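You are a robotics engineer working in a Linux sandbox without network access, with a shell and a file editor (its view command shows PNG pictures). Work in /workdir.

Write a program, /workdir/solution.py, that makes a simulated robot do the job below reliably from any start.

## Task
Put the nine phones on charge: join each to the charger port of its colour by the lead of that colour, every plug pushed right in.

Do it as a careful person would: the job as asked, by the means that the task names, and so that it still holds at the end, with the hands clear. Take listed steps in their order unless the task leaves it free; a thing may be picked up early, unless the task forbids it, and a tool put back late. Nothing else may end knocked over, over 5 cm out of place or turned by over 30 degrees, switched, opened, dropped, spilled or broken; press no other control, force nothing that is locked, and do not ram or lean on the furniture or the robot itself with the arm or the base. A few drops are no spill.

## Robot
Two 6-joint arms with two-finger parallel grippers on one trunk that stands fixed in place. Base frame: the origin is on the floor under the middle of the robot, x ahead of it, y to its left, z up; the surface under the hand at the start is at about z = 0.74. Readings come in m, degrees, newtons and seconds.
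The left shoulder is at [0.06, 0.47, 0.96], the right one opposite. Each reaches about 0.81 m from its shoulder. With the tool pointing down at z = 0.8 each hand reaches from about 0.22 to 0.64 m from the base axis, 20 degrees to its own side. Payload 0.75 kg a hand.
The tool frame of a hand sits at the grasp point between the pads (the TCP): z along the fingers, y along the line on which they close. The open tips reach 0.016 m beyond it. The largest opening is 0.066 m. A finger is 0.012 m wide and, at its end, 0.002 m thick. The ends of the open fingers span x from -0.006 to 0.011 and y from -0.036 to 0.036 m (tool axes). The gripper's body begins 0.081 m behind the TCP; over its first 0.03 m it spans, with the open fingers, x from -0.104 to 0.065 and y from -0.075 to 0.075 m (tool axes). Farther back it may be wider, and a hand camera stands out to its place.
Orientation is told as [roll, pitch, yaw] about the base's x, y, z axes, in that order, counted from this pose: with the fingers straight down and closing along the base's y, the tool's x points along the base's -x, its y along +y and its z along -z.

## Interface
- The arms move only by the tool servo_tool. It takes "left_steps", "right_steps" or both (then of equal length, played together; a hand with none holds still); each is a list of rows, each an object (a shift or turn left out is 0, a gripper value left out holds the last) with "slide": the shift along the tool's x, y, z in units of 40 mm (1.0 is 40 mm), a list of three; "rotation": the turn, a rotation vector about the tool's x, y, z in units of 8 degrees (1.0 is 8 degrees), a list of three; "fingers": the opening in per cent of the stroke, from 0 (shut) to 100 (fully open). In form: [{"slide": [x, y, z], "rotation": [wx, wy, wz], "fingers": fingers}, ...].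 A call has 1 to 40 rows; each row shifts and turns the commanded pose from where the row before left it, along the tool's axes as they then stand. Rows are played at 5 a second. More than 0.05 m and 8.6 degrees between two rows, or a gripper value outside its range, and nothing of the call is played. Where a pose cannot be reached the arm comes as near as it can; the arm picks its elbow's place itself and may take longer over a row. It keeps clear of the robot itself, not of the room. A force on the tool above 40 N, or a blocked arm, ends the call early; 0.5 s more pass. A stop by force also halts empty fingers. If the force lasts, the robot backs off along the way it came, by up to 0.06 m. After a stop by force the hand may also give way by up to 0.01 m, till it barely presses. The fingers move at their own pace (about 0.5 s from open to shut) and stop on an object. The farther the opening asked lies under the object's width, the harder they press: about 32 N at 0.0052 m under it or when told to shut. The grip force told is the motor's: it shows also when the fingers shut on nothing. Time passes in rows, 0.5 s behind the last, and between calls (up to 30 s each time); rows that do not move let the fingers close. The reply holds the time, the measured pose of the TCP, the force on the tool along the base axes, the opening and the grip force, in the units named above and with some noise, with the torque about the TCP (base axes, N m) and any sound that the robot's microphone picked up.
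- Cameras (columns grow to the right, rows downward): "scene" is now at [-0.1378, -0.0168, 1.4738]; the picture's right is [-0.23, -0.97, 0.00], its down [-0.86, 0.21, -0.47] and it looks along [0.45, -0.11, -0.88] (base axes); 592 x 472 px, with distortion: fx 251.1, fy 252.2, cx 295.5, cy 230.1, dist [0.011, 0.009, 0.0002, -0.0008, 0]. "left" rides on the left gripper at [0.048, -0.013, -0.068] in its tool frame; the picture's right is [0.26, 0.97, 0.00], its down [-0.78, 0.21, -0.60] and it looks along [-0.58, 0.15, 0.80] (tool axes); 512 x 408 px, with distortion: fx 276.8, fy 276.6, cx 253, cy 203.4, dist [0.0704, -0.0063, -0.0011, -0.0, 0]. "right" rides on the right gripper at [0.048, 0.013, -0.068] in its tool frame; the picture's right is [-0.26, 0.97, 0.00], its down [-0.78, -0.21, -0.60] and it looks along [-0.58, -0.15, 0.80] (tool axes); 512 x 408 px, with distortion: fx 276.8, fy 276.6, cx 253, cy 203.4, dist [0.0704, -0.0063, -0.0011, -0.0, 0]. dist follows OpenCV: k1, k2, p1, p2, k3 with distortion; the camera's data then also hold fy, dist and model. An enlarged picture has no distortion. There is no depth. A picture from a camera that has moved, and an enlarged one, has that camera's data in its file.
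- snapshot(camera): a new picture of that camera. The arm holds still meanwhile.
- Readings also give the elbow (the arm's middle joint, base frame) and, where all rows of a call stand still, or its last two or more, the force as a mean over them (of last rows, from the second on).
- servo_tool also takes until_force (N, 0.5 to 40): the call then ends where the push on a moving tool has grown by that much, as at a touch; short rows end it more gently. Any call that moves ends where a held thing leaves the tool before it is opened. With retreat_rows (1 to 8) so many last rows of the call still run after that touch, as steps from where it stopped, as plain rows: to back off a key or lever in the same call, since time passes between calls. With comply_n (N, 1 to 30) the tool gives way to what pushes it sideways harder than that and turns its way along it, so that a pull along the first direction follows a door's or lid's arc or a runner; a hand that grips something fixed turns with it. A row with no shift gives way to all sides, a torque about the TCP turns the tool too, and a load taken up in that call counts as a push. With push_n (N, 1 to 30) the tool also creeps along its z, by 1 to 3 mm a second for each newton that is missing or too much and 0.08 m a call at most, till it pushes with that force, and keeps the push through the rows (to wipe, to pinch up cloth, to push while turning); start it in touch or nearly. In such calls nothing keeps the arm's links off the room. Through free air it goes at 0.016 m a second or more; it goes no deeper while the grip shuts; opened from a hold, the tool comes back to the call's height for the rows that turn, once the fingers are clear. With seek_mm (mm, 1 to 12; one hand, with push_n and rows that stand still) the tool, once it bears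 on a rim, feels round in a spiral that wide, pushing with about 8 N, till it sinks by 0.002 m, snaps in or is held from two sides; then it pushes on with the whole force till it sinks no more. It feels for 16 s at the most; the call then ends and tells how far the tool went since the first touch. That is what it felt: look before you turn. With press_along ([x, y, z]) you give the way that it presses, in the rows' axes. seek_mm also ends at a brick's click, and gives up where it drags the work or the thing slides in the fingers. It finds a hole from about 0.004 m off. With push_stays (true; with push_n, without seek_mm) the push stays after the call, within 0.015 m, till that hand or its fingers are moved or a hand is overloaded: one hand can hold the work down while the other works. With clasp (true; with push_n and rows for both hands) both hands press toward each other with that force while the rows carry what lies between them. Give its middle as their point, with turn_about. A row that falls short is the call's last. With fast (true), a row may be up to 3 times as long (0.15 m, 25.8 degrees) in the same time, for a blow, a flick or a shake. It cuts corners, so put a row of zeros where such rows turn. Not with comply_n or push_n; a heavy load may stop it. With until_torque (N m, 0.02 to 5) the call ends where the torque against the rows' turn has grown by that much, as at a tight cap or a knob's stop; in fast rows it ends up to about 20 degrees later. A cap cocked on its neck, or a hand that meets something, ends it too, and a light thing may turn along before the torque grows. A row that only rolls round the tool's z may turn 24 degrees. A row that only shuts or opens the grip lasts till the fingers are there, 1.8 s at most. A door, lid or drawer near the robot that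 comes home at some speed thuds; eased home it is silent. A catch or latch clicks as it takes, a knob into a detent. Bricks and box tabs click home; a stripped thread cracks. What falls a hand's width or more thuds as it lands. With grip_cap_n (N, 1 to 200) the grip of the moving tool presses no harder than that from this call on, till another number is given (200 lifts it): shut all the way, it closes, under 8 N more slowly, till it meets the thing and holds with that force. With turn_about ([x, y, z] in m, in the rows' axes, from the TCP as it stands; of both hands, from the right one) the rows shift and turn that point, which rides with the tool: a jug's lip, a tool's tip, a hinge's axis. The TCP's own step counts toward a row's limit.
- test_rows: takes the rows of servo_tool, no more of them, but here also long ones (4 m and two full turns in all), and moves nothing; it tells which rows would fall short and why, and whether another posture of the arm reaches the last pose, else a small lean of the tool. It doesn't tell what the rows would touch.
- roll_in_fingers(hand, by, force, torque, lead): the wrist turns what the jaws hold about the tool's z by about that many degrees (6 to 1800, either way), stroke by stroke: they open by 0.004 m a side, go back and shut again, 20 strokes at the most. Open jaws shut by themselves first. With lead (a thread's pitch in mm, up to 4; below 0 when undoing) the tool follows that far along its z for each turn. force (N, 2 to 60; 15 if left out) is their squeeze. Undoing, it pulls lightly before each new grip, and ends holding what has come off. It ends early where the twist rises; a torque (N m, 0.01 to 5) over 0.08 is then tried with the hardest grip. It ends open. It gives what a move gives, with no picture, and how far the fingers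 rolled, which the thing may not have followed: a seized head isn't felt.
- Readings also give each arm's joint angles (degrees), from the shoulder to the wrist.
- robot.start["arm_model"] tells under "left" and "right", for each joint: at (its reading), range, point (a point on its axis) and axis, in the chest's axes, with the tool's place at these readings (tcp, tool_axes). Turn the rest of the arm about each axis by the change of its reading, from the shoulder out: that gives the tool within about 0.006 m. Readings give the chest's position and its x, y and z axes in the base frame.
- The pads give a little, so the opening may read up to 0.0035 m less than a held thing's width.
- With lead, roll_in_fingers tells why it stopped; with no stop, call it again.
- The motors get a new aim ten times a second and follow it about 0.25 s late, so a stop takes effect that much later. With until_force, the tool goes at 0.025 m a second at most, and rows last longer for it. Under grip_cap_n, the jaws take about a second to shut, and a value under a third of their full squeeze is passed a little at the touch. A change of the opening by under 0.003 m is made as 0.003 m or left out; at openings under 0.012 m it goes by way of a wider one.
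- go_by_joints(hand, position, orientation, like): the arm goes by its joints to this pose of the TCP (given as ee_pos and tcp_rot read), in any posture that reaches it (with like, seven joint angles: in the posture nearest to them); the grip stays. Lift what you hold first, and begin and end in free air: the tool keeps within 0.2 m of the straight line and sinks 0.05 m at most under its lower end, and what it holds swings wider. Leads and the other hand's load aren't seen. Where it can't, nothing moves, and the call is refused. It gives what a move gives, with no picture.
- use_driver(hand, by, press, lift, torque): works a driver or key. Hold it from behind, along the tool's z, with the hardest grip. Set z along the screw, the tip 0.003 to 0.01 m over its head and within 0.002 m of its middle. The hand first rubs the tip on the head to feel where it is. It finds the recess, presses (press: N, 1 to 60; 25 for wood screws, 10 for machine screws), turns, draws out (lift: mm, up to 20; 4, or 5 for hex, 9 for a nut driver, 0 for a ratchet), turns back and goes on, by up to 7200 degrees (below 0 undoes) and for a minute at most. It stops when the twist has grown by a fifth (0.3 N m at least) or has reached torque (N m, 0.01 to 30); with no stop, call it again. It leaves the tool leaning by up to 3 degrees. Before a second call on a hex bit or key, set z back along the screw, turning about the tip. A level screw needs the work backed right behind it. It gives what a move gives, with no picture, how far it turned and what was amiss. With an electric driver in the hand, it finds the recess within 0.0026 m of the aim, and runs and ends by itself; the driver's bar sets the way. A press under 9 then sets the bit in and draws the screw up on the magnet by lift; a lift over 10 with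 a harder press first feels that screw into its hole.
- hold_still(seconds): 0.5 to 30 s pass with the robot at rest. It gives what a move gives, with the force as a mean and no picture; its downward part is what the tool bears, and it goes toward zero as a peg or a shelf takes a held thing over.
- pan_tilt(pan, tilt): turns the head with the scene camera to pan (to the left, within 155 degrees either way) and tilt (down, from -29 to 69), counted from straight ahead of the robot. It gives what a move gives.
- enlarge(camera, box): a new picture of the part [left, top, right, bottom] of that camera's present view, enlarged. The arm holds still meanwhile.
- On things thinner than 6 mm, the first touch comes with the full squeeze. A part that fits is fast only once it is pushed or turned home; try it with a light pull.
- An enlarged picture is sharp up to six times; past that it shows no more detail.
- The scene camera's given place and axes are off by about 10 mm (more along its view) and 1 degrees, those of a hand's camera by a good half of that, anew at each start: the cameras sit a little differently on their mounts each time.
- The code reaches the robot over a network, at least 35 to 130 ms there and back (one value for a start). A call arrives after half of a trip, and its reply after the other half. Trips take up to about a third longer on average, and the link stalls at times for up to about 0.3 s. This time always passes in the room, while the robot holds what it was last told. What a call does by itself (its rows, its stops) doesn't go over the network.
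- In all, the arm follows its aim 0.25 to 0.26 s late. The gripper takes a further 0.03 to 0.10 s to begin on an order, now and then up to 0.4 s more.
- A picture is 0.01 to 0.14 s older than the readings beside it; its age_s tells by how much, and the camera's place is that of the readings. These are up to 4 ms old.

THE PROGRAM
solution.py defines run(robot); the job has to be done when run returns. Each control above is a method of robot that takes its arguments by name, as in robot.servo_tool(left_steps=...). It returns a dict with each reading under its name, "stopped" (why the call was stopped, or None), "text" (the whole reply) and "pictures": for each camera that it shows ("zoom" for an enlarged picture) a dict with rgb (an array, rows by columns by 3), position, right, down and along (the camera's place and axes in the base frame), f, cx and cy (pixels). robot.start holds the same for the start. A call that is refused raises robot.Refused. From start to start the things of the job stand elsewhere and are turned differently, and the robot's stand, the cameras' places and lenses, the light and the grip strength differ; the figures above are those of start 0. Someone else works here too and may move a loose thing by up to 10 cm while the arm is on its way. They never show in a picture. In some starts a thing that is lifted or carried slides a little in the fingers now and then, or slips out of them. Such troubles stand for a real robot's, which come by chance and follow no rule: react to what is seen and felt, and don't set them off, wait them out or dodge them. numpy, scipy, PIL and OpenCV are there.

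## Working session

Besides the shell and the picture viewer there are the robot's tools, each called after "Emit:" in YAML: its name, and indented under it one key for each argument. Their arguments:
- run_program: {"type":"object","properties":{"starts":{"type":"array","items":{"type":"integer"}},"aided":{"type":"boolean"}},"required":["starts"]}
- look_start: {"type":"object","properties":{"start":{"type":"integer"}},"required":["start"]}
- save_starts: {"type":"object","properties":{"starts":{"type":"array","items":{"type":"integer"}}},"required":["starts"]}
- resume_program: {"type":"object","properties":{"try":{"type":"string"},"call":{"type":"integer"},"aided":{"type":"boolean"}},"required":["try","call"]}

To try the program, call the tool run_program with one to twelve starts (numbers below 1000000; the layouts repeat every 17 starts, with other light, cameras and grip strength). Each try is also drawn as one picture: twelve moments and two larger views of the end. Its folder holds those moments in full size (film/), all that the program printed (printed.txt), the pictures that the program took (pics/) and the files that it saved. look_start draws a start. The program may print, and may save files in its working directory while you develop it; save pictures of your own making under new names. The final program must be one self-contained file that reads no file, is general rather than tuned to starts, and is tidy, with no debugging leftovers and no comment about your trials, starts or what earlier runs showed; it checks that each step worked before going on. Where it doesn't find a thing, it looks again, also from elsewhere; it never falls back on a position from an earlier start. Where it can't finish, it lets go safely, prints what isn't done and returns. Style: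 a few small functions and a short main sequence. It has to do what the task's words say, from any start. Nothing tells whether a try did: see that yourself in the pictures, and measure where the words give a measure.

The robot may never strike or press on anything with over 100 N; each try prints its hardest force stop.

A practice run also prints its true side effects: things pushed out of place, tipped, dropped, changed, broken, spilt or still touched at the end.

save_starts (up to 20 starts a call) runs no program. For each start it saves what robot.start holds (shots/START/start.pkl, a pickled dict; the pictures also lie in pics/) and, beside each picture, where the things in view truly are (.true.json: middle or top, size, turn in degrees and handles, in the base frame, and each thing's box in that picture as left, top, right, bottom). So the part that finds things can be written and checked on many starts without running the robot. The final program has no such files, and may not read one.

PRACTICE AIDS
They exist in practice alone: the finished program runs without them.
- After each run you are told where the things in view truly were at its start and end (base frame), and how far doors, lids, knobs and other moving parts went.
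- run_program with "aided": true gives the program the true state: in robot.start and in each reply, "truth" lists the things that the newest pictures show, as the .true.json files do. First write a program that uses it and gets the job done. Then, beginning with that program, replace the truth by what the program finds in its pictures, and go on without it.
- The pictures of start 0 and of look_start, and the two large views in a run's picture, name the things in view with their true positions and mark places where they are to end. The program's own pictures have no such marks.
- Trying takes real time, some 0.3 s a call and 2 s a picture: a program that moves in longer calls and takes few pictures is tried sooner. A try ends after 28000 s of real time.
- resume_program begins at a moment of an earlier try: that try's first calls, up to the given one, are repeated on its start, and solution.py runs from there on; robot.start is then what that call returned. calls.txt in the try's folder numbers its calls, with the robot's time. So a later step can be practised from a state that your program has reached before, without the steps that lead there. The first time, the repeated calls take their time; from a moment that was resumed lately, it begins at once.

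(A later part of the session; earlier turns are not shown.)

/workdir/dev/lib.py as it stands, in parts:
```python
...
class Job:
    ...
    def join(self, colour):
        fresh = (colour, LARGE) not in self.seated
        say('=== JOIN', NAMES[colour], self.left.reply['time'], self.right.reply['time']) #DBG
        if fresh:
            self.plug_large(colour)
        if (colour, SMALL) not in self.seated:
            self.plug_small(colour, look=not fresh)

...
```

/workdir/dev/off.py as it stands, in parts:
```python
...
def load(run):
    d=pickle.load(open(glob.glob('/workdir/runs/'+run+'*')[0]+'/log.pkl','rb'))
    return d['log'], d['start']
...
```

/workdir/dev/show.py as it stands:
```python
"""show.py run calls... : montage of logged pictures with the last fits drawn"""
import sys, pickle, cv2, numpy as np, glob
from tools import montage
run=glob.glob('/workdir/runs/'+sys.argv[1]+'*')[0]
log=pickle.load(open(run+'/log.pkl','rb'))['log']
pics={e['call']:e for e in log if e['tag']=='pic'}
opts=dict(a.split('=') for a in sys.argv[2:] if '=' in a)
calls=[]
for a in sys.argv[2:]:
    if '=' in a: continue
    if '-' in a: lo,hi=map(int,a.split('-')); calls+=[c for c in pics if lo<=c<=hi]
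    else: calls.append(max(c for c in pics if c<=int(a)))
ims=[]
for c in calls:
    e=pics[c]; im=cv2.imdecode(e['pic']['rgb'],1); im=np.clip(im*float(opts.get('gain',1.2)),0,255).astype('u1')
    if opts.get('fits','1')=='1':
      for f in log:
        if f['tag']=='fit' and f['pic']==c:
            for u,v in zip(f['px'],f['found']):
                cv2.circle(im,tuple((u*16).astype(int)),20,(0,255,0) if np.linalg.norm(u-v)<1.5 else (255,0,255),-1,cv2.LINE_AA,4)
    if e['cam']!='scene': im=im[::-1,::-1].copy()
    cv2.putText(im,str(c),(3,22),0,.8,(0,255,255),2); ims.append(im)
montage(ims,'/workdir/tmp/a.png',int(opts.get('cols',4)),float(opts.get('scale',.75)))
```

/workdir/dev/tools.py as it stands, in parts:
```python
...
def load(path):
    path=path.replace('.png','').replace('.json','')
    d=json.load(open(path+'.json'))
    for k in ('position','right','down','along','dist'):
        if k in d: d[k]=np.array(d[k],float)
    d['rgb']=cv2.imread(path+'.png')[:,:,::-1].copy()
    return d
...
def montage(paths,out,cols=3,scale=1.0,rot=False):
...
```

```bash
cd /workdir/dev; cat > pr.py <<'EOF'
"""one line per press"""
import sys,glob,re,numpy as np
def vec(l,k=0): return np.array(re.findall(r'\[([^\]]*)\]',l)[k].replace(',',' ').split(),float)
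for d in sorted(glob.glob('/workdir/runs/'+sys.argv[1]+'*')):
    print(d); cur=''; rows=[]; seq=[]
    for l in open(d+'/log.txt'):
        w=l.split()
        if len(w)<2: continue
        if 'JOIN' in l: cur=w[3]
        if w[1]=='pick': who=w[2][0]+w[3]
        if w[1]=='held': held=w[2]; kind='S' if float(w[-1])<.013 else 'L'; ports=''
        if w[1]=='port': ports+=w[2][0]
        if w[1]=='gap' and w[2]=='0': g0=vec(l); seq=[]
        if w[1]=='gap' and w[2]=='-2': seq=[vec(l)[0]]
        if w[1]=='press': seq.append(vec(l)[0]); last=vec(l)
        if w[1]=='relaxed':
            print(' ',w[0],cur,kind,who,held,ports,'g0 %.1f %.1f'%tuple(g0[1:]),'|',' '.join('%.1f'%s for s in seq),'| %.1f %.1f'%tuple(last[1:]),'SNAP' if 'snap' in l else '')
EOF
python pr.py 021_start47; python pr.py 021_start35 | head -24;  python pr.py 021_start38 | grep -B1 SNAP
```

```text
/workdir/runs/021_start47
  209 red L l30 0.96 TTF g0 -0.0 -1.3 | 1.2 2.9 3.9 5.4 8.7 10.5 | -0.5 -0.7 SNAP
  240 red S l30 0.52 TTF g0 -0.1 -0.3 | 1.0 2.8 3.6 5.0 9.1 | -0.1 1.9 SNAP
  299 blue L l30 0.98 TTF g0 -0.4 0.2 | 0.9 2.7 3.9 5.4 6.2 10.5 | 0.0 -0.1 SNAP
  335 blue S l25 0.92 TFF g0 -0.7 -0.3 | 0.5 2.1 2.9 4.1 | -0.9 -0.5 
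  354 blue S l25 0.9 TFF g0 -0.6 -0.1 | 0.6 2.3 3.4 4.6 5.3 8.9 | -0.5 1.4 SNAP
  394 yellow L l30 0.99 TTF g0 -1.0 -0.1 | 0.8 0.8 3.1 4.8 5.4 9.6 | -0.3 0.2 SNAP
  423 yellow S l30 0.58 TTF g0 -0.1 -0.4 | 0.9 2.3 2.6 2.6 | -1.3 -0.5 
  440 yellow S l30 0.72 TTF g0 0.2 -0.6 | 0.5 1.9 2.2 2.8 | -1.1 -0.4 
  457 yellow S l30 0.65 TTF g0 0.1 1.0 | 1.5 3.0 3.1 3.3 | -0.6 1.3 
  474 yellow S l30 0.68 TTF g0 -0.3 -0.7 | 0.7 1.9 3.0 3.5 | -1.5 -0.0 
  514 yellow S l30 0.64 FFF g0 -0.3 -0.4 | 1.0 2.8 4.4 5.6 6.5 10.0 | -0.9 1.4 SNAP
  555 green L r30 0.93 FFF g0 0.4 -0.8 | 1.8 3.4 4.7 5.8 7.0 7.6 11.8 | 1.7 -0.1 SNAP
  588 green S l30 0.89 TFF g0 0.4 0.2 | 1.2 3.0 3.9 5.1 6.0 9.6 | -0.2 0.2 SNAP
  628 pink L r35 0.97 TTF g0 0.4 0.5 | 1.0 1.6 2.2 5.0 6.2 10.5 | -0.1 0.6 SNAP
  659 pink S r30 0.56 TTF g0 -0.0 -0.7 | 0.8 3.5 3.9 4.8 5.8 10.0 | -0.7 1.2 SNAP
  698 orange L r25 0.93 TTF g0 0.4 -0.1 | 1.6 3.5 5.1 6.6 7.6 11.7 | -0.6 -0.5 SNAP
  731 orange S r30 0.71 TTF g0 0.8 0.4 | 1.6 3.1 3.5 3.7 | 1.1 -0.1 
  748 orange S r30 0.91 TTF g0 0.7 0.4 | 2.0 2.8 2.9 2.9 | 1.2 0.2 
  765 orange S r30 0.81 TTF g0 1.2 1.4 | 2.4 3.5 3.7 3.8 | 1.3 1.0 
  784 orange S r30 0.74 TTF g0 0.1 -0.2 | 1.7 3.8 4.8 6.4 7.4 11.1 | -0.8 0.6 SNAP
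  822 teal L r10 0.83 TFF g0 0.1 -0.4 | 1.7 2.9 4.6 5.8 7.0 11.3 | -0.8 -0.3 SNAP
  853 teal S r30 0.53 TFF g0 0.5 0.2 | 1.4 4.1 5.0 6.2 10.5 | -0.4 2.0 SNAP
  893 white L r30 0.81 TTF g0 0.3 -0.2 | 1.6 2.6 4.3 6.0 6.9 11.2 | -0.2 -0.3 SNAP
  921 white S r30 0.81 TTF g0 0.2 0.2 | 0.7 2.2 2.7 3.5 | 0.5 0.0 
  940 white S r30 0.81 TTF g0 0.5 -0.0 | 1.2 2.9 3.6 5.2 6.3 9.8 | -0.3 1.1 SNAP
  978 purple L r30 0.92 FFF g0 2.4 0.1 | -0.3 1.6 1.7 1.7 | 6.0 1.2 
  999 purple L r30 0.95 FTF g0 0.9 1.6 | 1.9 2.9 4.7 6.3 7.2 8.9 9.3 9.9 | -0.3 -0.4 
  1020 purple L r30 0.94 TFF g0 0.7 1.5 | 1.8 3.2 5.1 6.6 8.9 9.4 9.8 9.9 | 0.1 -0.2 
  1041 purple L r30 0.94 TFF g0 0.6 0.0 | 1.7 2.9 4.7 6.3 7.0 8.9 9.3 9.3 | -0.1 -0.2 
  1085 purple L r30 0.93 FFF g0 0.3 -0.2 | 1.1 3.4 5.0 6.1 7.1 9.8 11.7 | 0.1 -0.1 SNAP
  1139 purple S r30 0.64 TTF g0 1.0 0.0 | 1.1 2.9 3.7 5.4 9.7 | 0.0 2.0 SNAP
/workdir/runs/021_start35
  104 red L l30 0.97 TTF g0 0.1 -0.5 | 2.1 3.6 5.7 7.3 11.1 | 0.7 -0.3 SNAP
  136 red S l30 0.59 TFF g0 -0.2 0.1 | 1.4 3.1 4.0 4.8 6.8 10.2 | -0.0 1.7 SNAP
  195 blue L l30 0.95 TFF g0 -1.4 0.1 | 1.7 1.9 2.2 2.3 | -1.7 -1.3 
  214 blue L l30 0.81 TFF g0 0.3 -0.6 | 1.7 3.4 5.0 6.5 7.3 11.4 | 0.2 -0.6 SNAP
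  248 blue S l30 0.91 TFF g0 -1.1 0.3 | 2.1 3.5 3.9 4.0 | -1.4 0.0 
  265 blue S l30 0.98 TFF g0 -0.1 0.7 | 1.5 2.7 3.3 4.4 | -0.1 -0.6 
  284 blue S l30 0.98 TFF g0 -0.6 1.2 | 0.7 2.3 3.6 4.9 6.0 9.5 | -0.0 1.2 SNAP
  331 yellow L l10 0.98 TTF g0 0.2 -0.4 | 1.9 3.5 4.8 6.5 6.9 11.7 | 0.2 -1.1 SNAP
  362 yellow S l30 0.63 TTF g0 -0.1 0.0 | 1.5 2.8 4.2 5.6 8.4 | 0.1 1.1 SNAP
  420 green L l30 0.94 TTF g0 -0.7 0.7 | 1.9 2.2 2.5 2.5 | -1.3 -0.3 
  439 green L l30 0.95 TFF g0 -0.6 -0.7 | 1.9 3.0 5.2 7.0 7.8 12.0 | 0.6 -0.8 SNAP
  475 green S l30 1.0 TFF g0 -0.8 -0.3 | 1.4 3.2 4.5 5.7 7.4 10.3 | 0.4 -0.5 SNAP
  513 pink L r35 0.91 TFF g0 0.3 1.0 | 1.4 3.3 4.1 5.4 6.7 10.8 | 1.5 0.4 SNAP
  557 pink S l30 0.71 TTF g0 -0.8 0.8 | 1.4 3.6 4.3 4.6 6.8 10.8 | 0.9 1.9 SNAP
  597 orange L l30 1.0 TTF g0 0.4 0.3 | 1.7 3.4 4.8 6.6 7.4 11.9 | 0.6 -0.7 SNAP
  628 orange S r35 0.76 TFF g0 0.4 -0.8 | -0.2 1.1 2.6 3.0 | 0.9 -0.2 
  645 orange S r35 0.75 TFF g0 -0.7 -0.4 | 0.9 2.0 2.8 3.6 | 0.8 -0.3 
  662 orange S r35 0.79 TFF g0 -0.2 1.1 | 1.1 2.6 3.0 3.5 | 0.3 0.1 
  679 orange S r35 0.8 TFF g0 -0.6 -0.8 | 1.1 1.9 3.0 3.4 | 0.8 -0.1 
  734 orange S r40 0.86 TFF g0 0.7 0.4 | -0.2 1.3 1.6 2.3 | 1.9 0.0 
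  751 orange S r40 0.9 TFF g0 1.7 0.8 | 1.0 1.1 1.6 2.2 | 2.0 0.8 
  768 orange S r40 0.96 TFF g0 1.0 1.0 | 0.2 1.4 2.1 3.2 | 1.8 0.5 
  785 orange S r40 0.94 TFF g0 1.0 0.3 | 0.3 0.9 1.7 2.2 | 1.7 0.3 
/workdir/runs/021_start38
  144 red L l10 1.0 TFF g0 -0.8 -0.1 | 1.1 2.0 3.7 5.3 6.1 10.3 | 0.5 -0.8 SNAP
--
  399 red S l25 0.6 FFF g0 -1.3 -0.3 | 0.2 0.5 2.0 3.4 | -0.5 -0.3 
  436 red S l30 0.47 FFF g0 0.1 -0.4 | 1.1 2.7 3.2 4.7 8.8 | -0.6 2.2 SNAP
  496 blue L l30 0.9 TFF g0 -0.8 0.1 | 1.1 2.7 3.7 5.3 6.2 10.3 | 0.4 -0.6 SNAP
--
  924 blue S l30 0.9 FFF g0 -2.0 -0.3 | 0.5 0.4 0.5 0.5 | -2.1 -1.2 
  966 yellow L l10 1.0 FFF g0 -0.6 -0.3 | 1.2 2.5 3.6 5.2 6.1 10.5 | 0.4 -0.8 SNAP
--
  1396 yellow S l30 0.53 FFF g0 -2.0 -0.3 | 0.8 1.0 1.1 1.0 | -2.1 -1.3 
  1458 green L l30 0.99 FFF g0 -0.8 0.2 | 1.1 3.1 4.4 6.4 10.9 | 0.4 -1.1 SNAP
--
  1894 green S l30 1.0 FFF g0 -0.4 -0.4 | 0.7 1.4 1.5 1.5 | -1.9 -0.8 
  2000 pink L l25 0.78 FFF g0 -0.1 0.3 | 1.2 2.5 4.4 5.9 10.8 | 0.7 -0.5 SNAP
--
  2275 orange L l40 0.98 FFF g0 -0.5 0.5 | 0.9 0.9 0.9 1.0 | -1.8 0.5 
  2294 orange L l40 0.98 TFF g0 -0.9 1.3 | 1.6 2.8 4.2 5.8 6.8 11.1 | 0.5 0.1 SNAP
--
  2730 orange S r35 0.77 TFF g0 -0.1 -2.2 | 1.9 2.2 2.2 2.3 | 0.9 -2.0 
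  2775 teal L r30 0.57 FFF g0 0.2 0.2 | 0.9 1.5 3.3 3.5 3.8 6.1 10.1 | -0.0 0.1 SNAP
--
  2847 teal S r30 0.58 TFF g0 -0.3 -0.1 | 1.0 1.9 2.2 2.5 | 0.9 -0.4 
  2866 teal S r30 0.59 TFF g0 0.0 -1.2 | 1.1 2.6 2.8 4.5 6.1 8.9 | -0.2 1.4 SNAP
  2904 white L r30 0.85 TTF g0 2.0 3.1 | 0.8 1.3 1.4 1.5 | -2.8 -3.7 
  2923 white L r30 0.68 TTF g0 0.7 1.2 | 1.6 2.6 4.7 6.3 7.3 11.4 | -0.5 -0.5 SNAP
--
  3352 white S r30 0.86 TFF g0 0.9 0.3 | 0.2 1.0 1.6 2.7 | 1.4 -0.0 
  3438 purple L r10 0.97 FFF g0 0.6 -0.6 | 1.1 2.2 3.8 5.3 6.4 9.6 | 0.5 -1.1 SNAP
```

```bash
cd /workdir/dev; awk '$1>=405 && $1<=425' ../runs/021_start47/log.txt | grep "held\|port" | cut -c1-130; awk '$1>=500 && $1<=520' ../runs/021_start47/log.txt | grep "held\|port\|seated" | cut -c1-130; python show.py 021_start47 410 411 414 417 501 502 505 508 cols=4 scale=0.9 gain=1.5
```

```text
410    held 0.58 [ 1.61 -0.13  1.08  0.15  0.02  0.28] 0.0109
411    port True 1.0 [-0.91 -0.07  0.48  0.18 -0.02  0.  ] nose [-20.59  -4.9   -2.5 ]
414    port True 1.0 [-0.01 -0.12 -0.04  0.   -0.02  0.  ] nose [-9.96 -0.48 -0.  ]
417    port False 1.0 [-0.01  0.04  0.03 -0.02  0.    0.01] nose [-2.72 -0.76 -0.25]
500    port False 1.0 [-0.63  0.44 -0.17  0.21 -0.02  0.  ] nose [-20.81  -4.39  -5.4 ]
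503    port False 0.51 [ 0.41 -0.26  0.12 -0.   -0.01  0.  ] nose [-10.22  -0.07  -0.91]
506    port False 0.31 [ 0.09 -0.31  0.11  0.    0.   -0.  ] nose [-2.88 -0.67 -0.25]
517    seated 0.98 [-1.71 -0.76 -1.44  0.2   0.7   0.65]
```

View /workdir/tmp/a.png

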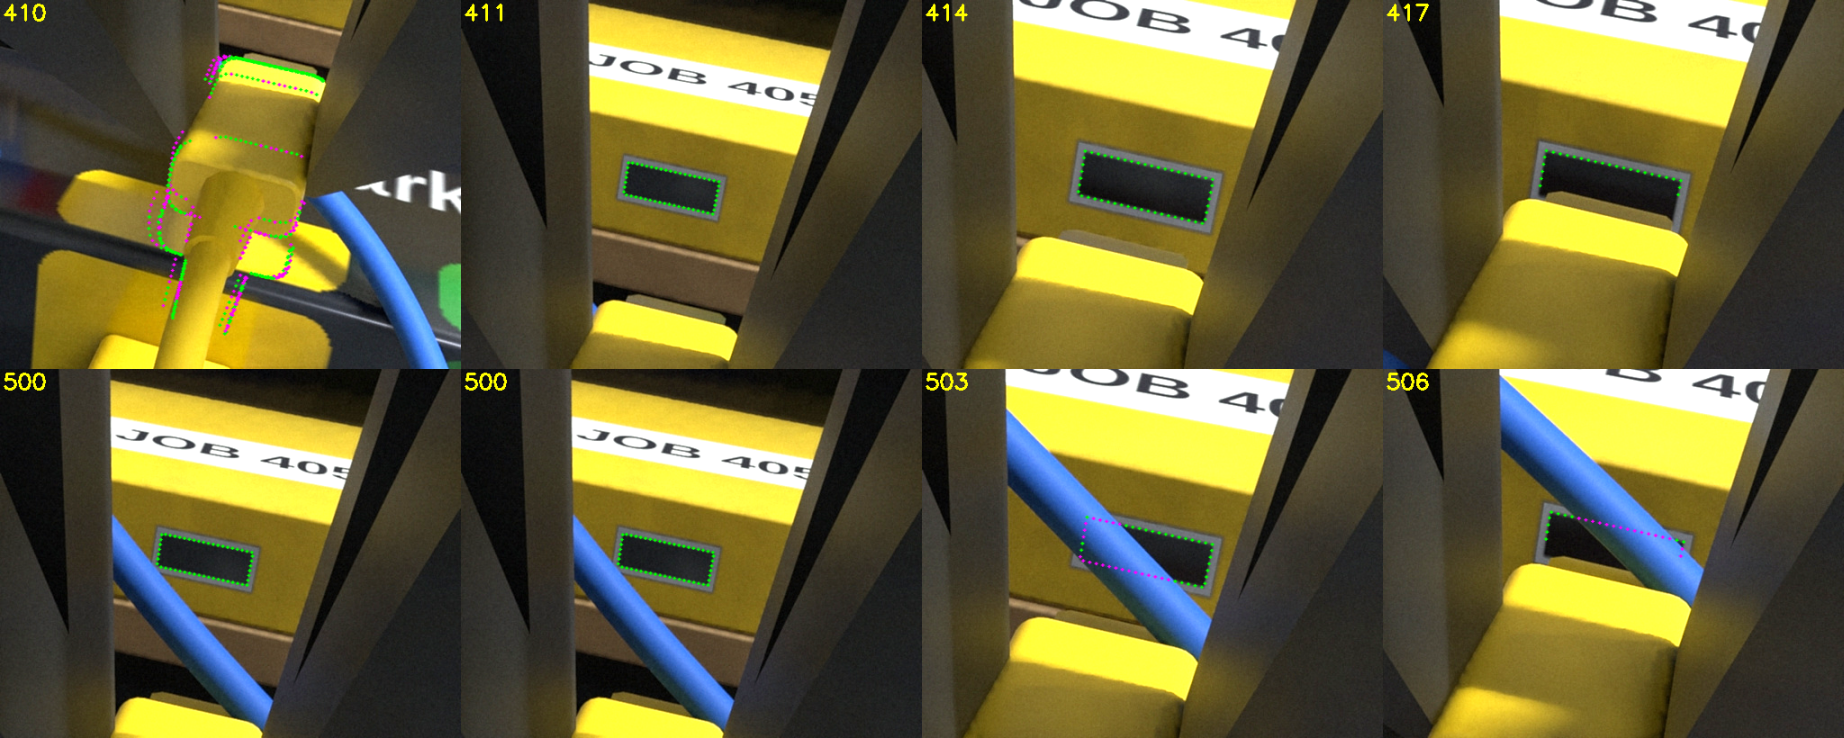

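```bash
cd /workdir/dev; cat > sv.py <<'EOF'
"""sv.py run idx... : centre scene tiles of surveys (nearest before given calls), cropped to the station front"""
import sys, pickle, cv2, numpy as np, glob
from tools import montage
ims=[]; opts=dict(a.split('=') for a in sys.argv[1:] if '=' in a)
for a in sys.argv[1:]:
    if '=' in a: continue
    if '_' in a:
        run=glob.glob('/workdir/runs/'+a+'*')[0]; log=pickle.load(open(run+'/log.pkl','rb'))['log']; S=[e for e in log if e['tag']=='survey']; continue
    e=min(S,key=lambda e:abs(e['call']-int(a))); im=cv2.imdecode(e['rgb'],1)
    if opts.get('full')!='1': im=im[130:540,330:910]
    im=np.clip(im*1.2,0,255).astype('u1'); cv2.putText(im,run[-7:]+' %d'%e['call'],(3,22),0,.7,(0,255,255),2); ims.append(im)
montage(ims,'/workdir/tmp/a.png',int(opts.get('cols',3)),float(opts.get('scale',1)))
EOF
python sv.py 021_start47 310 365 480 595 790 1146 021_start35 295 480 990
```

```text
(no output)
```

View /workdir/tmp/a.png

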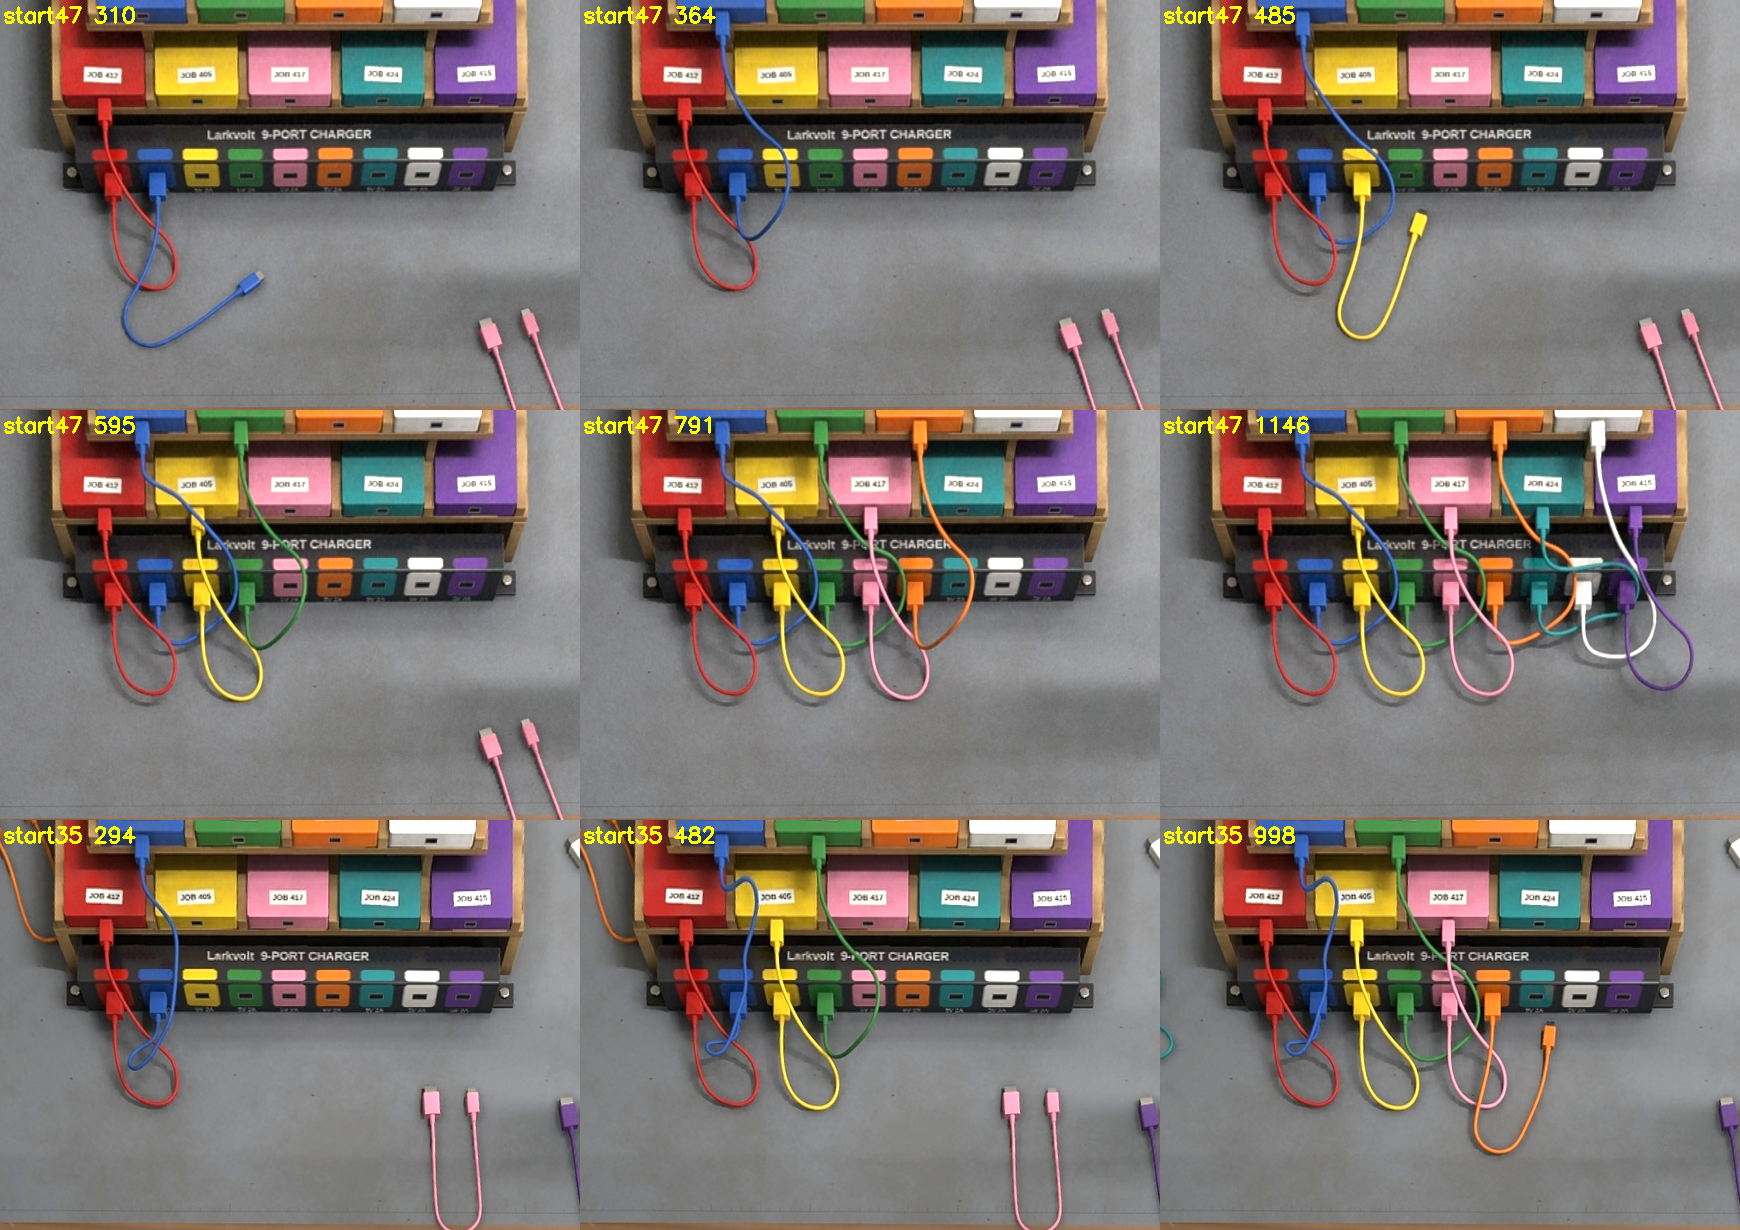

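```bash
cd /workdir/dev; awk '$1>=905 && $1<=925' ../runs/021_start38/log.txt | cut -c1-130; grep "view\|fingers" ../runs/021_start38/log.txt | head -14 | cut -c1-150;  grep "view\|fingers" ../runs/021_start42/log.txt | head -14 | cut -c1-150; python show.py 021_start38 911 912 915 918 1446 1447 1450 1453 cols=4 scale=0.8 gain=1.5
```

```text
905    press 10 [ 1.45 -1.45 -0.47] [-17.0, 6.1, 2.5] 
906    press 14 [ 2.9  -0.68 -0.41] [-19.5, 7.0, 0.7] 
907    relaxed [ 2.89 -0.84 -0.33] 
907 MISSED
911    held 0.9 [-0.44  0.3  -0.16  0.1   0.48 -0.04] 0.0109
912    port False 0.84 [-0.1   0.26 -0.44  0.11 -0.   -0.  ] nose [-22.64  -5.45  -4.02]
913      gap 15 [-14.11   1.16  -1.28]
915    port False 0.91 [-0.17 -0.41  0.26  0.01  0.01 -0.  ] nose [-8.85 -0.77 -0.83]
915      gap 10 [-8.85 -0.77 -0.83]
916      gap 6 [-5.37 -1.12 -0.47]
918    port False 0.94 [ 0.09  0.    0.2  -0.    0.    0.  ] nose [-2.45 -0.1  -0.99]
918      gap 3 [-2.45 -0.1  -0.99]
919      gap 0 [-0.43 -1.96 -0.28]
920      gap -2 [ 0.45 -2.05 -0.2 ]
921    press 5 [ 0.38 -1.99 -1.07] [-12.9, 6.4, 0.5] 
922    press 10 [ 0.5  -1.99 -1.08] [-16.2, 5.3, -0.4] 
923    press 14 [ 0.5  -2.08 -1.17] [-19.3, 5.5, 1.2] 
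924    relaxed [ 0.28 -2.55 -1.3 ] 
924 MISSED
13 left fingers 0.86 [ 1.5   7.11 -0.25  0.43 -0.01 -0.3 ]
15 left fingers 0.82 [-0.3   0.08  0.64  0.12 -0.03 -0.06]
18 left view 0 4 4 0.07957877698661675 [-0.05  0.35  0.19  2.82 -0.28 -0.2 ] [474.2   19.95 761.  ] 0.15026832406717114
20 left view 0 5 9 0.13111405852699942 [-0.16  0.25  0.27  3.1  -0.51 -0.71] [473.69  19.16 761.  ] -0.1484315507734362
22 left view 25 5 14 0.29316371595006824 [-0.28 -0.02  0.55  3.42 -0.1  -1.15] [472.09  23.37 761.  ] -0.5396403041434495
24 left view -30 7 19 0.3893391505531327 [-0.31  0.12  0.47  3.2   0.1  -1.02] [472.13  24.53 761.  ] -0.6364085025014932
28 right fingers 0.85 [ 0.86 -1.02  2.36 -0.35 -0.05  0.06]
30 right fingers 0.66 [ 1.66  1.03 -3.68 -0.23 -0.03  0.17]
32 right fingers 0.9 [ 0.09 -0.04 -0.15 -0.18  0.02 -0.09]
35 right view 0 6 6 0.030478271655323894 [-0.03  0.07  0.03  1.07 -0.13  0.19] [481.18  29.19 761.  ] -0.016614508981548044
37 right view 0 5 11 0.08382448169447351 [-0.07  0.14  0.21  0.7  -0.72  0.3 ] [482.07  30.82 761.  ] 0.09469384330007001
39 right view 25 5 16 0.1320180559642248 [-0.   -0.06  0.53  0.75 -0.82  0.46] [480.88  30.42 761.  ] -0.11228139947880594
41 right view -30 4 20 0.2865790909819637 [-0.08  0.14  0.31  0.62 -0.7   0.31] [481.23  30.08 761.  ] 0.12796206648767383
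2017 TROUBLE the pink small plug sits badly in the fingers
13 left fingers 0.95 [-4.   -3.35  4.84  0.26 -0.08  0.03]
15 left fingers 0.94 [-0.49  0.15  0.99  0.14 -0.1   0.13]
49 left fingers 0.95 [ 0.51 -0.06 -0.99  0.05 -0.02  0.06]
83 left fingers 0.95 [ 0.02  0.   -0.01  0.03 -0.02  0.03]
117 left fingers 0.95 [ 0.    0.   -0.    0.02 -0.01  0.01]
151 left fingers 0.95 [-0.    0.    0.    0.01  0.    0.01]
185 right fingers 0.88 [ 0.08  1.57 -8.87 -0.08  0.03 -0.22]
187 right fingers 0.83 [-0.48 -0.12  0.8  -0.09  0.02 -0.08]
190 right view 0 6 6 0.08927601027680128 [-0.01  0.05 -0.01  1.68 -1.07  1.23] [ 477.75 -116.27  761.  ] 1.9581529784826237
192 right view 0 5 11 0.17749446863733728 [ 0.38  0.23  0.27  0.43 -0.77  3.74] [ 477.52 -119.44  761.  ] 0.8474155625428981
194 right view 25 6 17 0.17685452051330353 [ 0.52  0.1   0.44  0.47 -1.08  3.98] [ 476.7  -117.42  761.  ] 0.38772348744248725
196 right view -30 6 23 0.31488712419250897 [ 0.45  0.63 -0.1   0.09 -0.84  4.13] [ 478.62 -117.21  761.  ] 0.6148089652800496
314 TROUBLE the port for the red large plug is not in view
348 TROUBLE the port for the red large plug is not in view
```

```bash
cd /workdir; ls; wc -l src/*.py dev/*.py
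```

```text
__pycache__
build.sh
dev
old
pics
runs
shots
solution.py
src
start0
tmp
    80 src/a_geom.py
   221 src/b_arm.py
    71 src/c_model.py
   323 src/d_vision.py
    38 src/dbg.py
    99 src/e_hand.py
   244 src/f_work.py
    65 src/g_scene.py
   203 src/h_job.py
    15 dev/a1.py
    19 dev/a10.py
    18 dev/a11.py
    13 dev/a12.py
    13 dev/a13.py
    15 dev/a2.py
    46 dev/a3.py
    26 dev/a4.py
    37 dev/a5.py
    34 dev/a6.py
    42 dev/a7.py
    50 dev/a8.py
    20 dev/a9.py
    43 dev/base.py
    66 dev/dims.py
    16 dev/e1.py
    24 dev/e10.py
    31 dev/e11.py
    46 dev/e12.py
    34 dev/e2.py
    16 dev/e3.py
    29 dev/e4.py
    23 dev/e5.py
    35 dev/e6.py
    24 dev/e7.py
    19 dev/e8.py
    56 dev/e9.py
     6 dev/ed.py
    29 dev/kin.py
  1309 dev/lib.py
    65 dev/mock.py
    30 dev/off.py
    19 dev/ortho.py
    17 dev/pr.py
    11 dev/rep.py
    34 dev/sfm.py
    74 dev/sfm2.py
    23 dev/show.py
    12 dev/sv.py
    33 dev/tools.py
    49 dev/track0.py
  3865 total
```

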